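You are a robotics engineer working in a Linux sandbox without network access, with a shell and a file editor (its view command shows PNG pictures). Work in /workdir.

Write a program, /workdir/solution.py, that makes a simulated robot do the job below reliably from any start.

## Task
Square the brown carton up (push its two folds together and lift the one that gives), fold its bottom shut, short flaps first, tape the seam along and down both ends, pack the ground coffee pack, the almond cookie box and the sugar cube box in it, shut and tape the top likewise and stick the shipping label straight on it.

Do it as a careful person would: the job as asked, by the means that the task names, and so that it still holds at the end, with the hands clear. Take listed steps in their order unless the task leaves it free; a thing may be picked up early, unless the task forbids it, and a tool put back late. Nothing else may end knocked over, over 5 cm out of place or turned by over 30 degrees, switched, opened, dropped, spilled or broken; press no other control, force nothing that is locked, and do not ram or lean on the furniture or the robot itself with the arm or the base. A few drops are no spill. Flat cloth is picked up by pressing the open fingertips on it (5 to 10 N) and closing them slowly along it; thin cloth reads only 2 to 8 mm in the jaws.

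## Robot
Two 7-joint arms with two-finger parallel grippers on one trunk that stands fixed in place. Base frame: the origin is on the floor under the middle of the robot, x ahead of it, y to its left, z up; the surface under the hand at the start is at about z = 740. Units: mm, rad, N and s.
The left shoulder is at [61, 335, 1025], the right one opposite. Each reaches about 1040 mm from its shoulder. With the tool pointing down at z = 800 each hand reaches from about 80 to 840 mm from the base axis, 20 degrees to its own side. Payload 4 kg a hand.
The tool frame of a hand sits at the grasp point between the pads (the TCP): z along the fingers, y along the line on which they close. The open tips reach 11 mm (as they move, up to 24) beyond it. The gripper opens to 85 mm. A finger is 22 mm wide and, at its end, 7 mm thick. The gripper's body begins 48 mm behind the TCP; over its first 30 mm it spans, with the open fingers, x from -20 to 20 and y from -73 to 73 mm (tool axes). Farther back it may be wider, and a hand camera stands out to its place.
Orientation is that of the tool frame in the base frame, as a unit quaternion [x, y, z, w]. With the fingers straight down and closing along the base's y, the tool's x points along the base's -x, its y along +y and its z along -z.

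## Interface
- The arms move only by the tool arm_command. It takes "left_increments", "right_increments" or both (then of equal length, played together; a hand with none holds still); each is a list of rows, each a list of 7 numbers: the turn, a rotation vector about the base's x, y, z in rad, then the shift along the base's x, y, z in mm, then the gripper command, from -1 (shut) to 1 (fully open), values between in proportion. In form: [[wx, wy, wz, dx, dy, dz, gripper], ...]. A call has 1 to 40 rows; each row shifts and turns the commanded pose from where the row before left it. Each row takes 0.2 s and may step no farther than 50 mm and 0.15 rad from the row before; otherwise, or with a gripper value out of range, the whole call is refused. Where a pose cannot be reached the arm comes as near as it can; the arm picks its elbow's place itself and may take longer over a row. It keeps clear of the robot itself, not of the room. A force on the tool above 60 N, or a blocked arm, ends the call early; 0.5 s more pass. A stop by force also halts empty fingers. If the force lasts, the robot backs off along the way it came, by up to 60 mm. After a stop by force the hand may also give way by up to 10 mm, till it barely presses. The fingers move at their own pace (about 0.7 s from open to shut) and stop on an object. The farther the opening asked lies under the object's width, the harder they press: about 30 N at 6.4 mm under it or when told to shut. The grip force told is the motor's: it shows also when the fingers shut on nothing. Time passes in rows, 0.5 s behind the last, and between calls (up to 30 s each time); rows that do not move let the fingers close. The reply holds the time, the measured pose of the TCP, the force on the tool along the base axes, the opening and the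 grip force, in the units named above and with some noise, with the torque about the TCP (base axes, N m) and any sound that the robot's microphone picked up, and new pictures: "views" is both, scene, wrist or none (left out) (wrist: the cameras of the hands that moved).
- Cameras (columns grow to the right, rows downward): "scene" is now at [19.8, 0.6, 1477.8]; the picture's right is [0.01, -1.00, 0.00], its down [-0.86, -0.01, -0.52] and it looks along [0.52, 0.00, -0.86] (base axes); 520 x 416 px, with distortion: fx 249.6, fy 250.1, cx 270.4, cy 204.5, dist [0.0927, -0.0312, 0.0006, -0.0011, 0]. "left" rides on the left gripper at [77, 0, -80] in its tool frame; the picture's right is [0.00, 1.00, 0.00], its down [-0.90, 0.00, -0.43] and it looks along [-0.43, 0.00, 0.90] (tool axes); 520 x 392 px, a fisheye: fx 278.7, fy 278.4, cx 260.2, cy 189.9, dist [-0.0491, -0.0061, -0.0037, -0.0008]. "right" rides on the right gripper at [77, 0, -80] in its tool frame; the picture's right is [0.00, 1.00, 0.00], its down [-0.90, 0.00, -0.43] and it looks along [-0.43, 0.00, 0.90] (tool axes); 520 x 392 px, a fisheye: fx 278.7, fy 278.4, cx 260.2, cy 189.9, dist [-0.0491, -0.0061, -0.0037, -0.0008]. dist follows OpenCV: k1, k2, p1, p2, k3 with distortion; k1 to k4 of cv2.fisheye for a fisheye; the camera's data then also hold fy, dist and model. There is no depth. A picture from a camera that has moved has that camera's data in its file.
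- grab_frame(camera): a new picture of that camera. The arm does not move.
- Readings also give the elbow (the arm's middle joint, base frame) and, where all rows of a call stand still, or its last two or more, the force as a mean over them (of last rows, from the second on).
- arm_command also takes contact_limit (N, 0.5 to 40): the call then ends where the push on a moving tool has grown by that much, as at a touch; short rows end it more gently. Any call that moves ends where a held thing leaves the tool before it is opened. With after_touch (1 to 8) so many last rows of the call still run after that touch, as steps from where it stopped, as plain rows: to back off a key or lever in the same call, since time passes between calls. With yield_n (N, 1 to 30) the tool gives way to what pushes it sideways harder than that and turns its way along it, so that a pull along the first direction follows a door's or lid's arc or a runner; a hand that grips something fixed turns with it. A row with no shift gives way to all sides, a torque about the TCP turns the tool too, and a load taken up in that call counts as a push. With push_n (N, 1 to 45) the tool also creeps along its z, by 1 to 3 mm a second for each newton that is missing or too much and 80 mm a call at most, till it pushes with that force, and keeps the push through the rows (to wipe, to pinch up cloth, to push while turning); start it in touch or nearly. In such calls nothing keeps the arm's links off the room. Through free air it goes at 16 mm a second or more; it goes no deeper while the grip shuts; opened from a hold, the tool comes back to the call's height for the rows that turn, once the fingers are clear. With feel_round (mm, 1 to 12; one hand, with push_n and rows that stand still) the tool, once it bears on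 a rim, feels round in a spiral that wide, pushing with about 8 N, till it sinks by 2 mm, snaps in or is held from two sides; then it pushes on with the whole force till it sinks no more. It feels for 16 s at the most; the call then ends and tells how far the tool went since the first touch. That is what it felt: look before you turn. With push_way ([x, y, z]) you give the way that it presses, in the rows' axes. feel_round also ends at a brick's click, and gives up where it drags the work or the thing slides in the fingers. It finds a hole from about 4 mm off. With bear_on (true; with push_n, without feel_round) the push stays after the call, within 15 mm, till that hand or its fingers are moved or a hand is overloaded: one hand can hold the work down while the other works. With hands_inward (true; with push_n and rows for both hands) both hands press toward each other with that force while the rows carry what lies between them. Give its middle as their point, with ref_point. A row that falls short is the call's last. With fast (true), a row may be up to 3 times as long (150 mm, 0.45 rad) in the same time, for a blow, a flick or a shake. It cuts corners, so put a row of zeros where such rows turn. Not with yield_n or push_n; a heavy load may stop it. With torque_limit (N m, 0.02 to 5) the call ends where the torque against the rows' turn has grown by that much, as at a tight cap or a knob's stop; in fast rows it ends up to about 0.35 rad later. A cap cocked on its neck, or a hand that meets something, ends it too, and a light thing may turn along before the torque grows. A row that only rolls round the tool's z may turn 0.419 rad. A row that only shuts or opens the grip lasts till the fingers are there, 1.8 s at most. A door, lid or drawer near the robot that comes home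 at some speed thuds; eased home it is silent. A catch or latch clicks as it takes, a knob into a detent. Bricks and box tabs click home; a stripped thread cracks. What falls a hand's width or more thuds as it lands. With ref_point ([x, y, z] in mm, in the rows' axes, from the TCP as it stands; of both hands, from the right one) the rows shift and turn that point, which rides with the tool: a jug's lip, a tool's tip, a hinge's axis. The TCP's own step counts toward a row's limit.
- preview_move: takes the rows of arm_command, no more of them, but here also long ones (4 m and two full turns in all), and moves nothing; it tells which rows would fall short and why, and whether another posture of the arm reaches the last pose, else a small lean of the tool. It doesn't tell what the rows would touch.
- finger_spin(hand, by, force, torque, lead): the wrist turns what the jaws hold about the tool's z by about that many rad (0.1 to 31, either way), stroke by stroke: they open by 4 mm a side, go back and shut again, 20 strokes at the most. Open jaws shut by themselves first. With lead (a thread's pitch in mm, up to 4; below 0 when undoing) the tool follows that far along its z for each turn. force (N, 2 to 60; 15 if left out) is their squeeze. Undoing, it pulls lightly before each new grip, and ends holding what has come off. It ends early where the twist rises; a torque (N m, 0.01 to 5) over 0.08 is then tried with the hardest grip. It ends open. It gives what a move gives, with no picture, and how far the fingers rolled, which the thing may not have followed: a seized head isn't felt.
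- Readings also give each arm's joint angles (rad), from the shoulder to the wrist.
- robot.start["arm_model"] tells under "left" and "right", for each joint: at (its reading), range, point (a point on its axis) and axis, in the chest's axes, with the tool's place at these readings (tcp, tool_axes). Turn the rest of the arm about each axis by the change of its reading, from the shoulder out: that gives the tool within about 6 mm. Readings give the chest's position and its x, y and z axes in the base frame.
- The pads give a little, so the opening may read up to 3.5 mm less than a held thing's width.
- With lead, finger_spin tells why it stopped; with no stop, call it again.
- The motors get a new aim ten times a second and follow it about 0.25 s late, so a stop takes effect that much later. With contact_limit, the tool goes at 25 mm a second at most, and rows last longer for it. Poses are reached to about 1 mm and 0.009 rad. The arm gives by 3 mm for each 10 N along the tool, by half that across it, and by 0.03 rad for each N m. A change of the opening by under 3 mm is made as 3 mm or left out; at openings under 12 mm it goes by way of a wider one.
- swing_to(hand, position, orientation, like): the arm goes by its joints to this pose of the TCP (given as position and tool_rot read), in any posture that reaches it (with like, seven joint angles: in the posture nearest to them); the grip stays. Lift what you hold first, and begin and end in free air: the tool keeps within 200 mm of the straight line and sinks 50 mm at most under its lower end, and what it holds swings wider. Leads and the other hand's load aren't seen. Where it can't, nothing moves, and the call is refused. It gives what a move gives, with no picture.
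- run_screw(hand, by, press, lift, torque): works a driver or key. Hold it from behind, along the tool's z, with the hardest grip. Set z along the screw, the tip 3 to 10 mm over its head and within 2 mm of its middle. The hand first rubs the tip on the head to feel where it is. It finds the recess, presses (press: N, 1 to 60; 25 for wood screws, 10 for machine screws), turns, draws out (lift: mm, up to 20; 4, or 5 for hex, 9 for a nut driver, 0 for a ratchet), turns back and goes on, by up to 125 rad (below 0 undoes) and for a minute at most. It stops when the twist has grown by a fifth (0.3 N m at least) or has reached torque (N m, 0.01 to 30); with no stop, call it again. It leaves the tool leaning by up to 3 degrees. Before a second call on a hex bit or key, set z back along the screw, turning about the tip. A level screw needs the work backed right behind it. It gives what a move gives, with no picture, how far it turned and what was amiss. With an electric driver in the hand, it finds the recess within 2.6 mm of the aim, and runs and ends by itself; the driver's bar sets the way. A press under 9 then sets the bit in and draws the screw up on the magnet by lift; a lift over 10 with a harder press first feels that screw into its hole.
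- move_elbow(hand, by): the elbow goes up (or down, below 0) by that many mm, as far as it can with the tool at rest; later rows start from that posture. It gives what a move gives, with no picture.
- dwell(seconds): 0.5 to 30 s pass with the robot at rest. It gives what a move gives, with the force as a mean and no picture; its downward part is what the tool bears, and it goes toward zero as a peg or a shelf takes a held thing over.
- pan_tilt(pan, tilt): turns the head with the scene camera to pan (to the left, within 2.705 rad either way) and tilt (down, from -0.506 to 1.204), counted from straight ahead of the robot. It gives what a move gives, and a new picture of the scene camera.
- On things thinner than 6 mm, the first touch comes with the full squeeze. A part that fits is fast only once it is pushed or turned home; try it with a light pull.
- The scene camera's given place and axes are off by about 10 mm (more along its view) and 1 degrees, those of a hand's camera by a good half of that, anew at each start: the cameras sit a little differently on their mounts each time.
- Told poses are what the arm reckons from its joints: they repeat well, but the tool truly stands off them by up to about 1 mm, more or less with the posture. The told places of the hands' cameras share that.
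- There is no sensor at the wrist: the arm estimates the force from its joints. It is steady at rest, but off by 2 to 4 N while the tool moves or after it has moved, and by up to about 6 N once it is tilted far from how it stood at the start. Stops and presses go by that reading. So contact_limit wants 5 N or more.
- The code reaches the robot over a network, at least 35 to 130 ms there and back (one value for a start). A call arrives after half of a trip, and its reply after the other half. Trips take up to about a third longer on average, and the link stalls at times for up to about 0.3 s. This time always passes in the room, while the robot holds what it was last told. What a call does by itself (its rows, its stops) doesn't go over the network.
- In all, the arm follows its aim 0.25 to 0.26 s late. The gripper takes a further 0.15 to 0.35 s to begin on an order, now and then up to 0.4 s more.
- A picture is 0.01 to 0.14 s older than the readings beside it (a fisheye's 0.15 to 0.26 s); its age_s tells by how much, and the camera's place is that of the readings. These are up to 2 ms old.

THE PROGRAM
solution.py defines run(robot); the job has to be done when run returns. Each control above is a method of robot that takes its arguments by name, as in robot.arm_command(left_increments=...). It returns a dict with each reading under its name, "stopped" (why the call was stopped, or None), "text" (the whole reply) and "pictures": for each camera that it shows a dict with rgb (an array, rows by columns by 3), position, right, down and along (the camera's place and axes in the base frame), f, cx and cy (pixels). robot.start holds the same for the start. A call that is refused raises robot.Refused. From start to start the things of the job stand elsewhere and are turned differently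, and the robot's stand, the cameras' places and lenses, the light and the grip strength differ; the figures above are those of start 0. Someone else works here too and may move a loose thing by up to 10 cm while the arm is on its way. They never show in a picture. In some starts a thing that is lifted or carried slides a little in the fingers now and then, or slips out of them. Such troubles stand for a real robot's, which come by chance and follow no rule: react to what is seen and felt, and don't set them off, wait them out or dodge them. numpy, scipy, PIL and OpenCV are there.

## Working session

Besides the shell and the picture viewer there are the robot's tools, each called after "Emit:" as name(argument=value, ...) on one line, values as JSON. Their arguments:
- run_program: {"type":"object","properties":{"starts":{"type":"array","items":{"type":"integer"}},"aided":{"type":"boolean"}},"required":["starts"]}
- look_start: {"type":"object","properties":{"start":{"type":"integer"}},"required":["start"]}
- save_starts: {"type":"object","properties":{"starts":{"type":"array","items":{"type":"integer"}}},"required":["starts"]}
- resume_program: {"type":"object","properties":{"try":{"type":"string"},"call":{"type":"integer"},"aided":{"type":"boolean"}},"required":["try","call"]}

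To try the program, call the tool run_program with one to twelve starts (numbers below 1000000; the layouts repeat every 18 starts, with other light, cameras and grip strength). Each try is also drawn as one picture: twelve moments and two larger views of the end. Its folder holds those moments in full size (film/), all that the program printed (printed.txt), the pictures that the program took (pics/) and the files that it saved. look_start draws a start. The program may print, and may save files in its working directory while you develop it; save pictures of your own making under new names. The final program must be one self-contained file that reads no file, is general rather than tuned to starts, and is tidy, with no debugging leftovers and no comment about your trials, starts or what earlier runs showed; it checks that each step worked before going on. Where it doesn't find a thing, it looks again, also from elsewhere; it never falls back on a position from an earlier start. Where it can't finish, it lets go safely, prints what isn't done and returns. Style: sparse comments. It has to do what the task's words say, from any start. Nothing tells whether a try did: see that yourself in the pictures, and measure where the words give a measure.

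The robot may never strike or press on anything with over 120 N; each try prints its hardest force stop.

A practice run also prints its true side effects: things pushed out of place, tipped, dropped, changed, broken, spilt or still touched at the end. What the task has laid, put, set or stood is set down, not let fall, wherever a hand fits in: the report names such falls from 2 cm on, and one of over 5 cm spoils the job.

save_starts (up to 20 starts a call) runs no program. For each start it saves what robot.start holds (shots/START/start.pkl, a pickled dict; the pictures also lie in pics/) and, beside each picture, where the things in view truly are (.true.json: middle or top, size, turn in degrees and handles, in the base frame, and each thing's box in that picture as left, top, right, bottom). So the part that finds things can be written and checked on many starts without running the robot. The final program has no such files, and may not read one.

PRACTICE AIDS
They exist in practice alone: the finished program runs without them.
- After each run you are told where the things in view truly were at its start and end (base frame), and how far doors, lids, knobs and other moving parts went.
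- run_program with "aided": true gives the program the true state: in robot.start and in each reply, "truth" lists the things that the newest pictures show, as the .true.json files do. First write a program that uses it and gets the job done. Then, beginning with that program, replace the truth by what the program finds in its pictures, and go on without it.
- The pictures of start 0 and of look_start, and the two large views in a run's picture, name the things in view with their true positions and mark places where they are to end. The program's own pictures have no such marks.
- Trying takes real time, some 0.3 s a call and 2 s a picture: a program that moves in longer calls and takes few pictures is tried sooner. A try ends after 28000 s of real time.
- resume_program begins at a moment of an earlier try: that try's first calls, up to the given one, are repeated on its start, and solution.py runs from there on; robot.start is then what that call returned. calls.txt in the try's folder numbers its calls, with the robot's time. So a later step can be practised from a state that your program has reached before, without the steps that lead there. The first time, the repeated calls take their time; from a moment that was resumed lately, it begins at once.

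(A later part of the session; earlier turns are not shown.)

Emit:
run_program(starts=[4,22,40,58,76,94], aided=true)

```text
start 4: the program ran to its end; ended at 33 s after 17 calls; force stops 0; side effects: none; picture: runs/009_start4/film.png
truly, at the start (base frame, mm): brown carton middle [401.0, -117.0, 742.0], turned -80.0 degrees; ground coffee pack middle [268.0, 71.0, 760.0], turned 168.0 degrees; brown carton inside top [357.0, -125.0, 813.0], turned -80.0 degrees; almond cookie box middle [273.0, 234.0, 759.0], turned 123.0 degrees; sugar cube box middle [446.0, 121.0, 755.0], turned -172.0 degrees; shipping label middle [545.0, 132.0, 815.0], turned -78.0 degrees; label feeder middle [575.0, 138.0, 777.0], turned -78.0 degrees; red napkin middle [553.0, 371.0, 748.0], its own corners [[522.0, 498.0, 741.0], [591.0, 316.0, 754.0], [569.0, 418.0, 755.0], [680.0, 365.0, 749.0]], 36% lying open; brown carton back wall middle [426.0, -255.0, 751.0], turned to 178.0 degrees (shut 90.0, open 0.0); brown carton left wall middle [396.0, -87.0, 748.0], turned to 2.0 degrees (shut 90.0, open 0.0); brown carton left top flap middle [477.0, -73.0, 748.0], turned to 0.0 degrees (shut 90.0, open 0.0); brown carton back top flap middle [511.0, -239.0, 751.0], turned to 0.0 degrees (shut 90.0, open 0.0); brown carton front top flap middle [486.0, -102.0, 742.0], turned to 0.0 degrees (shut 90.0, open 0.0); brown carton left bottom flap middle [315.0, -102.0, 748.0], turned to 0.0 degrees (shut 90.0, open 0.0); brown carton back bottom flap middle [341.0, -270.0, 751.0], turned to 0.0 degrees (shut 90.0, open 0.0); brown carton front bottom flap middle [316.0, -132.0, 742.0], turned to 0.0 degrees (shut 90.0, open 0.0)
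truly, at the end (base frame, mm): brown carton middle [401.0, -117.0, 742.0], turned -80.0 degrees; ground coffee pack middle [268.0, 71.0, 760.0], turned 168.0 degrees; brown carton inside top [357.0, -125.0, 813.0], turned -80.0 degrees; almond cookie box middle [273.0, 234.0, 759.0], turned 123.0 degrees; sugar cube box middle [446.0, 121.0, 755.0], turned -172.0 degrees; shipping label middle [545.0, 132.0, 815.0], turned -78.0 degrees; brown carton left top flap middle [477.0, -73.0, 748.0], turned to 0.0 degrees (shut 90.0, open 0.0); label feeder middle [575.0, 138.0, 777.0], turned -78.0 degrees; brown carton left wall middle [396.0, -87.0, 748.0], turned to 2.0 degrees (shut 90.0, open 0.0); brown carton front top flap middle [486.0, -102.0, 742.0], turned to 0.0 degrees (shut 90.0, open 0.0); brown carton left bottom flap middle [315.0, -102.0, 748.0], turned to 0.0 degrees (shut 90.0, open 0.0); brown carton front bottom flap middle [316.0, -132.0, 742.0], turned to 0.0 degrees (shut 90.0, open 0.0); brown carton back top flap middle [511.0, -239.0, 751.0], turned to 0.0 degrees (shut 90.0, open 0.0); brown carton back wall middle [426.0, -255.0, 751.0], turned to 178.0 degrees (shut 90.0, open 0.0); brown carton back bottom flap middle [341.0, -270.0, 751.0], turned to 0.0 degrees (shut 90.0, open 0.0); red napkin middle [553.0, 371.0, 748.0], its own corners [[522.0, 498.0, 741.0], [591.0, 316.0, 754.0], [569.0, 418.0, 755.0], [680.0, 365.0, 749.0]], 36% lying open
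truly, parts that move: brown carton back wall turns from 90 (shut) to 0 (open) degrees: 178 at the start, 178 to 178 on the way, 178 at the end; brown carton left wall turns from 90 (shut) to 0 (open) degrees: 2 at the start, 2 to 2 on the way, 2 at the end; brown carton left top flap turns from 90 (shut) to 0 (open) degrees: 0 at the start, 0 to 0 on the way, 0 at the end; brown carton back top flap turns from 90 (shut) to 0 (open) degrees: 0 at the start, 0 to 0 on the way, 0 at the end; brown carton front top flap turns from 90 (shut) to 0 (open) degrees: 0 at the start, 0 to 0 on the way, 0 at the end; brown carton left bottom flap turns from 90 (shut) to 0 (open) degrees: 0 at the start, 0 to 0 on the way, 0 at the end; brown carton back bottom flap turns from 90 (shut) to 0 (open) degrees: 0 at the start, 0 to 0 on the way, 0 at the end; brown carton front bottom flap turns from 90 (shut) to 0 (open) degrees: 0 at the start, 0 to 0 on the way, 0 at the end

start 22: the program ran to its end; ended at 44 s after 30 calls; force stops 1, the hardest at 77 N; side effects: gp label is still touched; gp gun is still touched; picture: runs/009_start22/film.png
truly, at the start (base frame, mm): brown carton middle [401.0, -117.0, 742.0], turned -80.0 degrees; ground coffee pack middle [268.0, 71.0, 760.0], turned 168.0 degrees; brown carton inside top [357.0, -125.0, 813.0], turned -80.0 degrees; almond cookie box middle [273.0, 234.0, 759.0], turned 123.0 degrees; sugar cube box middle [446.0, 121.0, 755.0], turned -172.0 degrees; shipping label middle [545.0, 132.0, 815.0], turned -78.0 degrees; label feeder middle [574.0, 138.0, 777.0], turned -78.0 degrees; red napkin middle [552.0, 371.0, 748.0], its own corners [[522.0, 498.0, 741.0], [591.0, 316.0, 754.0],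 [569.0, 418.0, 755.0], [680.0, 365.0, 749.0]], 36% lying open; brown carton left wall middle [396.0, -87.0, 748.0], turned to 2.0 degrees (shut 90.0, open 0.0); brown carton left top flap middle [477.0, -73.0, 748.0], turned to 0.0 degrees (shut 90.0, open 0.0); brown carton front top flap middle [486.0, -101.0, 742.0], turned to 0.0 degrees (shut 90.0, open 0.0); brown carton back wall middle [426.0, -254.0, 751.0], turned to 178.0 degrees (shut 90.0, open 0.0); brown carton back top flap middle [511.0, -239.0, 751.0], turned to 0.0 degrees (shut 90.0, open 0.0); brown carton left bottom flap middle [315.0, -102.0, 748.0], turned to 0.0 degrees (shut 90.0, open 0.0); brown carton front bottom flap middle [316.0, -132.0, 742.0], turned to 0.0 degrees (shut 90.0, open 0.0); brown carton back bottom flap middle [341.0, -270.0, 751.0], turned to 0.0 degrees (shut 90.0, open 0.0)
truly, at the end (base frame, mm): ground coffee pack middle [268.0, 71.0, 760.0], turned 168.0 degrees; brown carton inside top [357.0, -125.0, 813.0], turned -80.0 degrees; almond cookie box middle [273.0, 234.0, 759.0], turned 123.0 degrees; sugar cube box middle [446.0, 121.0, 755.0], turned -172.0 degrees; shipping label middle [545.0, 132.0, 815.0], turned -78.0 degrees; red tape gun middle [582.0, -96.0, 846.0], turned 150.0 degrees; brown carton left top flap middle [477.0, -73.0, 748.0], turned to 0.0 degrees (shut 90.0, open 0.0); label feeder middle [574.0, 138.0, 777.0], turned -78.0 degrees; brown carton front top flap middle [486.0, -101.0, 742.0], turned to 0.0 degrees (shut 90.0, open 0.0); carton leaflet middle [790.0, -172.0, 873.0], turned -94.0 degrees; brown carton left wall middle [396.0, -87.0, 748.0], turned to 2.0 degrees (shut 90.0, open 0.0); brown carton back top flap middle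 [511.0, -239.0, 751.0], turned to 0.0 degrees (shut 90.0, open 0.0); brown carton back wall middle [426.0, -254.0, 751.0], turned to 178.0 degrees (shut 90.0, open 0.0); brown carton left bottom flap middle [315.0, -102.0, 748.0], turned to 0.0 degrees (shut 90.0, open 0.0); brown carton front bottom flap middle [316.0, -132.0, 742.0], turned to 0.0 degrees (shut 90.0, open 0.0); brown carton back bottom flap middle [341.0, -270.0, 751.0], turned to 0.0 degrees (shut 90.0, open 0.0)
truly, parts that move: brown carton left wall turns from 90 (shut) to 0 (open) degrees: 2 at the start, 2 to 2 on the way, 2 at the end; brown carton left top flap turns from 90 (shut) to 0 (open) degrees: 0 at the start, 0 to 0 on the way, 0 at the end; brown carton front top flap turns from 90 (shut) to 0 (open) degrees: 0 at the start, 0 to 0 on the way, 0 at the end; brown carton back wall turns from 90 (shut) to 0 (open) degrees: 178 at the start, 178 to 178 on the way, 178 at the end; brown carton back top flap turns from 90 (shut) to 0 (open) degrees: 0 at the start, 0 to 0 on the way, 0 at the end; brown carton left bottom flap turns from 90 (shut) to 0 (open) degrees: 0 at the start, 0 to 0 on the way, 0 at the end; brown carton front bottom flap turns from 90 (shut) to 0 (open) degrees: 0 at the start, 0 to 0 on the way, 0 at the end; brown carton back bottom flap turns from 90 (shut) to 0 (open) degrees: 0 at the start, 0 to 0 on the way, 0 at the end

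start 40: the program ran to its end; ended at 47 s after 32 calls; force stops 0; side effects: coffee carton left is still touched; gp gun is still touched; picture: runs/009_start40/film.png
truly, at the start (base frame, mm): brown carton middle [401.0, -117.0, 742.0], turned -80.0 degrees; ground coffee pack middle [268.0, 71.0, 760.0], turned 168.0 degrees; brown carton inside top [357.0, -125.0, 813.0], turned -80.0 degrees; almond cookie box middle [273.0, 234.0, 759.0], turned 123.0 degrees; sugar cube box middle [446.0, 121.0, 755.0], turned -172.0 degrees; shipping label middle [545.0, 132.0, 815.0], turned -78.0 degrees; brown carton back top flap middle [511.0, -239.0, 751.0], turned to 0.0 degrees (shut 90.0, open 0.0); brown carton back wall middle [426.0, -255.0, 751.0], turned to 178.0 degrees (shut 90.0, open 0.0); label feeder middle [575.0, 138.0, 777.0], turned -78.0 degrees; brown carton back bottom flap middle [341.0, -270.0, 751.0], turned to 0.0 degrees (shut 90.0, open 0.0); brown carton front top flap middle [486.0, -102.0, 742.0], turned to 0.0 degrees (shut 90.0, open 0.0); red tape gun middle [461.0, -443.0, 769.0], turned 3.0 degrees; brown carton left top flap middle [477.0, -73.0, 748.0], turned to 0.0 degrees (shut 90.0, open 0.0); brown carton left wall middle [396.0, -87.0, 748.0], turned to 2.0 degrees (shut 90.0, open 0.0); brown carton front bottom flap middle [316.0, -132.0, 742.0], turned to 0.0 degrees (shut 90.0, open 0.0); brown carton left bottom flap middle [315.0, -102.0, 748.0], turned to 0.0 degrees (shut 90.0, open 0.0)
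truly, at the end (base frame, mm): ground coffee pack middle [268.0, 71.0, 760.0], turned 168.0 degrees; brown carton inside top [358.0, -125.0, 813.0], turned -80.0 degrees; almond cookie box middle [273.0, 234.0, 759.0], turned 123.0 degrees; sugar cube box middle [446.0, 121.0, 755.0], turned -172.0 degrees; shipping label middle [545.0, 132.0, 815.0], turned -78.0 degrees; brown carton left wall middle [396.0, -88.0, 748.0], turned to 2.0 degrees (shut 90.0, open 0.0); red tape gun middle [466.0, -187.0, 856.0], turned 166.0 degrees; brown carton left top flap middle [477.0, -73.0, 748.0], turned to 0.0 degrees (shut 90.0, open 0.0); brown carton left bottom flap middle [315.0, -102.0, 748.0], turned to 0.0 degrees (shut 90.0, open 0.0); brown carton front top flap middle [487.0, -102.0, 742.0], turned to 0.1 degrees (shut 90.0, open 0.0); brown carton front bottom flap middle [317.0, -133.0, 742.0], turned to 0.0 degrees (shut 90.0, open 0.0); brown carton back top flap middle [511.0, -240.0, 750.0], turned to 0.5 degrees (shut 90.0, open 0.0); brown carton back wall middle [426.0, -255.0, 751.0], turned to 178.0 degrees (shut 90.0, open 0.0); brown carton back bottom flap middle [341.0, -270.0, 751.0], turned to 0.0 degrees (shut 90.0, open 0.0); label feeder middle [575.0, 138.0, 777.0], turned -78.0 degrees; carton leaflet middle [790.0, -173.0, 873.0], turned -94.0 degrees
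truly, parts that move: brown carton back top flap turns from 90 (shut) to 0 (open) degrees: 0 at the start, 0 to 0.6 on the way, 0.5 at the end; brown carton back wall turns from 90 (shut) to 0 (open) degrees: 178 at the start, 178 to 178 on the way, 178 at the end; brown carton back bottom flap turns from 90 (shut) to 0 (open) degrees: 0 at the start, 0 to 0 on the way, 0 at the end; brown carton front top flap turns from 90 (shut) to 0 (open) degrees: 0 at the start, 0 to 0.1 on the way, 0.1 at the end; brown carton left top flap turns from 90 (shut) to 0 (open) degrees: 0 at the start, 0 to 0 on the way, 0 at the end; brown carton left wall turns from 90 (shut) to 0 (open) degrees: 2 at the start, 2 to 2 on the way, 2 at the end; brown carton front bottom flap turns from 90 (shut) to 0 (open) degrees: 0 at the start, 0 to 0 on the way, 0 at the end; brown carton left bottom flap turns from 90 (shut) to 0 (open) degrees: 0 at the start, 0 to 0 on the way, 0 at the end

start 58: the program ran to its end; ended at 38 s after 23 calls; force stops 0; side effects: gp label is still touched; picture: runs/009_start58/film.png
truly, at the start (base frame, mm): brown carton middle [401.0, -117.0, 742.0], turned -80.0 degrees; ground coffee pack middle [268.0, 71.0, 760.0], turned 168.0 degrees; brown carton inside top [357.0, -125.0, 813.0], turned -80.0 degrees; almond cookie box middle [273.0, 234.0, 759.0], turned 123.0 degrees; sugar cube box middle [446.0, 121.0, 755.0], turned -172.0 degrees; shipping label middle [545.0, 132.0, 815.0], turned -78.0 degrees; label feeder middle [574.0, 138.0, 777.0], turned -78.0 degrees; brown carton back top flap middle [511.0, -239.0, 751.0], turned to 0.0 degrees (shut 90.0, open 0.0); brown carton back wall middle [426.0,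 -254.0, 751.0], turned to 178.0 degrees (shut 90.0, open 0.0); red napkin middle [552.0, 371.0, 748.0], its own corners [[522.0, 498.0, 741.0], [591.0, 316.0, 754.0], [569.0, 418.0, 755.0], [680.0, 365.0, 749.0]], 36% lying open; brown carton back bottom flap middle [341.0, -270.0, 751.0], turned to 0.0 degrees (shut 90.0, open 0.0); brown carton front top flap middle [486.0, -101.0, 742.0], turned to 0.0 degrees (shut 90.0, open 0.0); brown carton left top flap middle [477.0, -73.0, 748.0], turned to 0.0 degrees (shut 90.0, open 0.0); red tape gun middle [461.0, -443.0, 769.0], turned 3.0 degrees; brown carton left wall middle [396.0, -87.0, 748.0], turned to 2.0 degrees (shut 90.0, open 0.0); brown carton front bottom flap middle [316.0, -132.0, 742.0], turned to 0.0 degrees (shut 90.0, open 0.0)
truly, at the end (base frame, mm): brown carton middle [397.0, -110.0, 742.0], turned -79.0 degrees; ground coffee pack middle [268.0, 71.0, 760.0], turned 168.0 degrees; brown carton inside top [353.0, -118.0, 813.0], turned -79.0 degrees; almond cookie box middle [273.0, 234.0, 759.0], turned 123.0 degrees; sugar cube box middle [446.0, 121.0, 755.0], turned -172.0 degrees; shipping label middle [439.0, -42.0, 786.0], turned -76.0 degrees; brown carton back top flap middle [508.0, -230.0, 751.0], turned to 0.0 degrees (shut 90.0, open 0.0); brown carton left wall middle [391.0, -80.0, 748.0], turned to 2.0 degrees (shut 90.0, open 0.0); brown carton left top flap middle [472.0, -64.0, 748.0], turned to 0.3 degrees (shut 90.0, open 0.0); brown carton back wall middle [424.0, -247.0, 751.0], turned to 178.0 degrees (shut 90.0, open 0.0); brown carton front top flap middle [482.0, -93.0, 742.0], turned to 0.0 degrees (shut 90.0, open 0.0); brown carton left bottom flap middle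 [310.0, -96.0, 748.0], turned to 0.0 degrees (shut 90.0, open 0.0); brown carton front bottom flap middle [312.0, -126.0, 742.0], turned to 0.0 degrees (shut 90.0, open 0.0); brown carton back bottom flap middle [339.0, -264.0, 751.0], turned to 0.0 degrees (shut 90.0, open 0.0); label feeder middle [574.0, 138.0, 777.0], turned -78.0 degrees; red tape gun middle [461.0, -443.0, 769.0], turned 3.0 degrees
truly, parts that move: brown carton back top flap turns from 90 (shut) to 0 (open) degrees: 0 at the start, 0 to 0 on the way, 0 at the end; brown carton back wall turns from 90 (shut) to 0 (open) degrees: 178 at the start, 178 to 178 on the way, 178 at the end; brown carton back bottom flap turns from 90 (shut) to 0 (open) degrees: 0 at the start, 0 to 0 on the way, 0 at the end; brown carton front top flap turns from 90 (shut) to 0 (open) degrees: 0 at the start, 0 to 0 on the way, 0 at the end; brown carton left top flap turns from 90 (shut) to 0 (open) degrees: 0 at the start, 0 to 0.3 on the way, 0.3 at the end; brown carton left wall turns from 90 (shut) to 0 (open) degrees: 2 at the start, 2 to 2 on the way, 2 at the end; brown carton front bottom flap turns from 90 (shut) to 0 (open) degrees: 0 at the start, 0 to 0 on the way, 0 at the end; brown carton left bottom flap turns from 90 (shut) to 0 (open) degrees: 0 at the start, 0 to 0 on the way, 0 at the end

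start 76: the program ran to its end; ended at 72 s after 40 calls; force stops 0; side effects: none; picture: runs/009_start76/film.png
truly, at the start (base frame, mm): brown carton middle [401.0, -117.0, 742.0], turned -80.0 degrees; ground coffee pack middle [268.0, 71.0, 760.0], turned 168.0 degrees; brown carton inside top [357.0, -125.0, 813.0], turned -80.0 degrees; almond cookie box middle [273.0, 234.0, 759.0], turned 123.0 degrees; sugar cube box middle [446.0, 121.0, 755.0], turned -172.0 degrees; shipping label middle [545.0, 132.0, 815.0], turned -78.0 degrees; brown carton back top flap middle [511.0, -239.0, 751.0], turned to 0.0 degrees (shut 90.0, open 0.0); brown carton back wall middle [426.0, -254.0, 751.0], turned to 178.0 degrees (shut 90.0, open 0.0); brown carton front top flap middle [486.0, -101.0, 742.0], turned to 0.0 degrees (shut 90.0, open 0.0); label feeder middle [574.0, 138.0, 777.0], turned -78.0 degrees; brown carton left top flap middle [477.0, -73.0, 748.0], turned to 0.0 degrees (shut 90.0, open 0.0); brown carton back bottom flap middle [341.0, -270.0, 751.0], turned to 0.0 degrees (shut 90.0, open 0.0); brown carton left wall middle [396.0, -87.0, 748.0], turned to 2.0 degrees (shut 90.0, open 0.0); red tape gun middle [461.0, -443.0, 769.0], turned 3.0 degrees; brown carton front bottom flap middle [316.0, -132.0, 742.0], turned to 0.0 degrees (shut 90.0, open 0.0); red napkin middle [552.0, 371.0, 748.0], its own corners [[522.0, 498.0, 741.0], [591.0, 316.0, 754.0], [569.0, 418.0, 755.0], [680.0, 365.0, 749.0]], 36% lying open
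truly, at the end (base frame, mm): brown carton middle [456.0, -19.0, 742.0], turned -90.0 degrees; ground coffee pack middle [268.0, 72.0, 760.0], turned 168.0 degrees; brown carton inside top [411.0, -19.0, 813.0], turned -90.0 degrees; almond cookie box middle [273.0, 234.0, 759.0], turned 123.0 degrees; sugar cube box middle [446.0, 121.0, 755.0], turned -172.0 degrees; shipping label middle [549.0, 143.0, 815.0], turned -80.0 degrees; brown carton back wall middle [455.0, -142.0, 812.0], turned to 151.7 degrees (shut 90.0, open 0.0); brown carton back bottom flap middle [368.0, -141.0, 812.0], turned to 0.1 degrees (shut 90.0, open 0.0); brown carton back top flap middle [541.0, -142.0, 812.0], turned to -0.0 degrees (shut 90.0, open 0.0); brown carton left wall middle [456.0, 21.0, 779.0], turned to 28.3 degrees (shut 90.0, open 0.0); brown carton right bottom flap middle [372.0, -181.0, 775.0], turned to 0.1 degrees (shut 90.0, open 0.0); brown carton left bottom flap middle [373.0, 21.0, 779.0], turned to 0.1 degrees (shut 90.0, open 0.0); brown carton left top flap middle [538.0, 20.0, 778.0], turned to 1.6 degrees (shut 90.0, open 0.0); brown carton front bottom flap middle [369.0, -18.0, 742.0], turned to 1.1 degrees (shut 90.0, open 0.0); brown carton front top flap middle [542.0, -19.0, 742.0], turned to -0.1 degrees (shut 90.0, open 0.0); label feeder middle [579.0, 148.0, 777.0], turned -80.0 degrees
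truly, parts that move: brown carton back top flap turns from 90 (shut) to 0 (open) degrees: 0 at the start, 0 to 0 on the way, -0 at the end; brown carton back wall turns from 90 (shut) to 0 (open) degrees: 178 at the start, 125.5 to 178 on the way, 151.7 at the end; brown carton front top flap turns from 90 (shut) to 0 (open) degrees: 0 at the start, -0.1 to 0.7 on the way, -0.1 at the end; brown carton left top flap turns from 90 (shut) to 0 (open) degrees: 0 at the start, 0 to 1.6 on the way, 1.6 at the end; brown carton back bottom flap turns from 90 (shut) to 0 (open) degrees: 0 at the start, 0 to 0.1 on the way, 0.1 at the end; brown carton left wall turns from 90 (shut) to 0 (open) degrees: 2 at the start, 2 to 54.5 on the way, 28.3 at the end; brown carton front bottom flap turns from 90 (shut) to 0 (open) degrees: 0 at the start, 0 to 1.1 on the way, 1.1 at the end; brown carton left bottom flap turns from 90 (shut) to 0 (open) degrees: 0 at the start, 0 to 0.1 on the way, 0.1 at the end

start 94: the program ran to its end; ended at 93 s after 45 calls; force stops 0; side effects: none; picture: runs/009_start94/film.png
truly, at the start (base frame, mm): brown carton middle [401.0, -117.0, 742.0], turned -80.0 degrees; ground coffee pack middle [268.0, 71.0, 760.0], turned 168.0 degrees; brown carton inside top [357.0, -125.0, 813.0], turned -80.0 degrees; almond cookie box middle [273.0, 234.0, 759.0], turned 123.0 degrees; sugar cube box middle [446.0, 121.0, 755.0], turned -172.0 degrees; shipping label middle [545.0, 132.0, 815.0], turned -78.0 degrees; brown carton back top flap middle [511.0, -239.0, 751.0], turned to 0.0 degrees (shut 90.0, open 0.0); brown carton back wall middle [426.0, -255.0, 751.0], turned to 178.0 degrees (shut 90.0, open 0.0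); brown carton front top flap middle [486.0, -102.0, 742.0], turned to 0.0 degrees (shut 90.0, open 0.0); brown carton left top flap middle [477.0, -73.0, 748.0], turned to 0.0 degrees (shut 90.0, open 0.0); label feeder middle [575.0, 138.0, 777.0], turned -78.0 degrees; brown carton left wall middle [396.0, -87.0, 748.0], turned to 2.0 degrees (shut 90.0, open 0.0); brown carton back bottom flap middle [341.0, -270.0, 751.0], turned to 0.0 degrees (shut 90.0, open 0.0); red napkin middle [553.0, 371.0, 748.0], its own corners [[522.0, 498.0, 741.0], [591.0, 316.0, 754.0], [569.0, 418.0, 755.0], [680.0, 365.0, 749.0]], 36% lying open; brown carton front bottom flap middle [316.0, -132.0, 742.0], turned to 0.0 degrees (shut 90.0, open 0.0); red tape gun middle [461.0, -443.0, 769.0], turned 3.0 degrees
truly, at the end (base frame, mm): brown carton middle [451.0, -13.0, 758.0], turned -93.0 degrees; ground coffee pack middle [268.0, 71.0, 760.0], turned 168.0 degrees; brown carton inside top [406.0, -22.0, 829.0], turned -93.0 degrees; almond cookie box middle [273.0, 234.0, 759.0], turned 123.0 degrees; sugar cube box middle [446.0, 121.0, 755.0], turned -172.0 degrees; shipping label middle [545.0, 132.0, 815.0], turned -78.0 degrees; brown carton left wall middle [452.0, 17.0, 789.0], turned to 18.6 degrees (shut 90.0, open 0.0); brown carton back wall middle [445.0, -151.0, 784.0], turned to 161.4 degrees (shut 90.0, open 0.0); brown carton left top flap middle [535.0, 13.0, 789.0], turned to 0.2 degrees (shut 90.0, open 0.0); brown carton left bottom flap middle [370.0, 21.0, 789.0], turned to 0.0 degrees (shut 90.0, open 0.0); brown carton back top flap middle [531.0, -155.0, 784.0], turned to 0.0 degrees (shut 90.0, open 0.0); brown carton back bottom flap middle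 [358.0, -147.0, 784.0], turned to -0.0 degrees (shut 90.0, open 0.0); brown carton front top flap middle [537.0, -17.0, 758.0], turned to 0.2 degrees (shut 90.0, open 0.0); brown carton front bottom flap middle [365.0, -9.0, 758.0], turned to 0.3 degrees (shut 90.0, open 0.0); brown carton right bottom flap middle [361.0, -177.0, 754.0], turned to 1.0 degrees (shut 90.0, open 0.0); label feeder middle [575.0, 138.0, 777.0], turned -78.0 degrees
truly, parts that move: brown carton back top flap turns from 90 (shut) to 0 (open) degrees: 0 at the start, 0 to 0 on the way, 0 at the end; brown carton back wall turns from 90 (shut) to 0 (open) degrees: 178 at the start, 123.9 to 178 on the way, 161.4 at the end; brown carton front top flap turns from 90 (shut) to 0 (open) degrees: 0 at the start, -0.1 to 0.2 on the way, 0.2 at the end; brown carton left top flap turns from 90 (shut) to 0 (open) degrees: 0 at the start, 0 to 0.2 on the way, 0.2 at the end; brown carton left wall turns from 90 (shut) to 0 (open) degrees: 2 at the start, 2 to 56.1 on the way, 18.6 at the end; brown carton back bottom flap turns from 90 (shut) to 0 (open) degrees: 0 at the start, 0 to 0 on the way, -0 at the end; brown carton front bottom flap turns from 90 (shut) to 0 (open) degrees: 0 at the start, -0.1 to 0.3 on the way, 0.3 at the end; brown carton left bottom flap turns from 90 (shut) to 0 (open) degrees: 0 at the start, 0 to 0 on the way, 0 at the end
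```

```bash
cd /workdir; for s in 76 94; do echo == $s; cat runs/008_start$s/log.txt; done
```

```text
== 76
== 94cat: runs/008_start76/log.txt: No such file or directory
cat: runs/008_start94/log.txt: No such file or directory
```

```bash
cd /workdir; ls -d runs/* | tail; cat dev/base.py dev/dbg.py
```

```text
runs/005_start14
runs/005_start4
runs/006_start4
runs/007_start4
runs/009_start22
runs/009_start4
runs/009_start40
runs/009_start58
runs/009_start76
runs/009_start94
import math
import time

import cv2
import numpy as np
from scipy.spatial.transform import Rotation as Rot

X, Y, Z = np.eye(3)


def vec(*a):
    return np.array(a, float)


def unit(v):
    v = np.asarray(v, float)
    return v / np.linalg.norm(v)


def rot(axis, deg):
    return Rot.from_rotvec(unit(axis) * math.radians(deg)).as_matrix()


def tool(z, x):
    """Tool axes with the fingers along z and the camera side towards x."""
    z = unit(z)
    x = unit(np.asarray(x, float) - z * np.dot(x, z))
    return np.column_stack([x, np.cross(z, x), z])


def turn_between(a, b):
    return Rot.from_matrix(b @ a.T).as_rotvec()


DOWN = tool(-Z, -X)
HANDS = ("left", "right")


class Bot:
    def __init__(self, robot):
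        self.robot = robot
        self.p, self.R, self.grip, self.force, self.width, self.q = {}, {}, {}, {}, {}, {}
        self.read(robot.start)
        for h in HANDS:
            self.grip[h] = self.width[h] if robot.start.get(h + "_grip_force", 0) < 5 else 0.0

    def read(self, r):
        self.last = r
        for h in HANDS:
            if h + "_position" in r:
                self.p[h] = vec(*r[h + "_position"])
                self.R[h] = Rot.from_quat(r[h + "_tool_rot"]).as_matrix()
                self.force[h] = vec(*r[h + "_wrist_force"])
                self.width[h] = r[h + "_grip_width"]
                self.q[h] = vec(*r[h + "_joint angles"])
        return r

    def rows(self, paths, step=40.0, turn=0.13):
        """paths: hand -> list of (p, R, opening); None keeps the value before."""
        cur = {h: (self.p[h], self.R[h], self.grip[h]) for h in paths}
        out = {h: [] for h in paths}
        for k in range(max(len(v) for v in paths.values())):
            n, leg = 1, {}
            for h, path in paths.items():
                w = tuple(path[k]) + (None,) * 3 if k < len(path) else (None,) * 3
                nxt = tuple(c if v is None else v for c, v in zip(cur[h], w))
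                d, a = np.asarray(nxt[0], float) - cur[h][0], turn_between(cur[h][1], nxt[1])
                roll = np.linalg.norm(d) < 1e-6 and np.linalg.norm(np.cross(a, nxt[1][:, 2])) < 0.03
                if roll and np.linalg.norm(a) > 0.2:
                    a = cur[h][1][:, 2] * (a @ cur[h][1][:, 2])
                    nxt = (nxt[0], Rot.from_rotvec(a).as_matrix() @ cur[h][1], nxt[2])
                most = turn if roll else min(turn, 0.149)
                n = max(n, math.ceil(np.linalg.norm(d) / min(step, 49.9) - 1e-6), math.ceil(np.linalg.norm(a) / most - 1e-6))
                leg[h], cur[h] = (a, d, nxt[2]), nxt
            for h, (a, d, g) in leg.items():
                out[h] += [[*(a / n), *(d / n), float(np.clip(g / 42.5 - 1, -1, 1))]] * n
        return out

    def play(self, paths, step=40.0, turn=0.13, settle=0, views=None, **opts):
        rows = self.rows(paths, step, turn)
        for h in rows:
            rows[h] += [[0.0] * 6 + [rows[h][-1][6]]] * settle
        n = len(next(iter(rows.values())))
        for i in range(0, n, 40):
            args = {h + "_increments": [list(map(float, x)) for x in v[i:i + 40]] for h, v in rows.items()}
            if views and i + 40 >= n:
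                args["views"] = views
            r = self.read(self.robot.arm_command(**args, **opts))
            for h in rows:
                self.grip[h] = (args[h + "_increments"][-1][6] + 1) * 42.5
            if r["stopped"]:
                break
        return r

    def go(self, h, p=None, R=None, g=None, **opts):
        return self.play({h: [(p, R, g)]}, **opts)

    def look(self, cam):
        return self.robot.grab_frame(camera=cam)["pictures"][cam]


CAM_P = vec(77, 0, -80)
CAM_R = np.column_stack([[0, 1, 0], unit([-0.9027, 0, -0.4303]), unit([-0.4303, 0, 0.9027])])


def view_pose(eye, target, side):
    """The hand's pose that puts its camera at eye, looking at target; side is where the camera stands out."""
    along = unit(np.asarray(target, float) - eye)
    down = -unit(side - along * np.dot(side, along))
    R = np.column_stack([np.cross(down, along), down, along]) @ CAM_R.T
    return np.asarray(eye, float) - R @ CAM_P, R


LOG = open("log.txt", "w")


def log(*a):
    print(*a, file=LOG, flush=True)


def show(b, tag=""):
    r = b.last
    s = "%s t=%.1f" % (tag, r["t"]) + (" STOP:%s" % r["stopped"][:70] if r.get("stopped") else "")
    s += "".join(" %s=%s" % (k, v) for k, v in r.items() if "sound" in k or "heard" in k)
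    for h in HANDS:
        s += " |%s %s F%s w%.0f" % (h[0], ",".join("%.0f" % x for x in b.p[h]), ",".join("%.1f" % x for x in r.get(h + "_mean force", b.force[h])), b.width[h])
    log(s)
    for line in r["text"].split("\n"):
        if not line.startswith(("t:", "left_", "right_", "chest", "head pan", "left joints", "right joints", "truth", "stopped in")):
            log("      >>", line[:260])


def truth(r):
    return {t["name"].replace("brown carton ", ""): t for t in r.get("truth", [])}


def tline(T, tag=""):
    c = T.get("brown carton")
    s = "   T %s " % tag + ("c=%s yaw=%s tilt=%s " % (",".join("%.0f" % x for x in c["centre"]), c["yaw"], c["tilt"]) if c else "")
    s += " ".join("%s=%.0f" % ("".join(w[0] for w in n.split()[:2]), t["now"]) for n, t in sorted(T.items()) if "now" in t)
    log(s)
    return T


def peek(b, tag="", cam="scene"):
    return tline(truth(b.robot.grab_frame(camera=cam)), tag)


def tip(w):
    return math.sqrt(57.5**2 - (w / 2 - 5.5)**2) - 33


def at(R, tool_point, world_point, g=None):
    return (np.asarray(world_point, float) - R @ np.asarray(tool_point, float), R, g)


VARIANTS = [208.0, 226.7, 199.6, 236.0, 242.7, 244.2, 264.6, 212.6, 207.5, 202.8, 236.9, 234.3]


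def variant(robot):
    return VARIANTS.index(round(robot.start["pictures"]["scene"]["f"], 1))


def home(b):
    b.play({"left": [(vec(450, 180, 1000), tool(-Z, -Y))], "right": [(vec(450, -330, 1000), tool(-Z, Y))]}, step=50, turn=0.4)
    b.play({"left": [(None, tool(-Z, X))], "right": [(None, tool(-Z, X))]}, turn=0.4)
```

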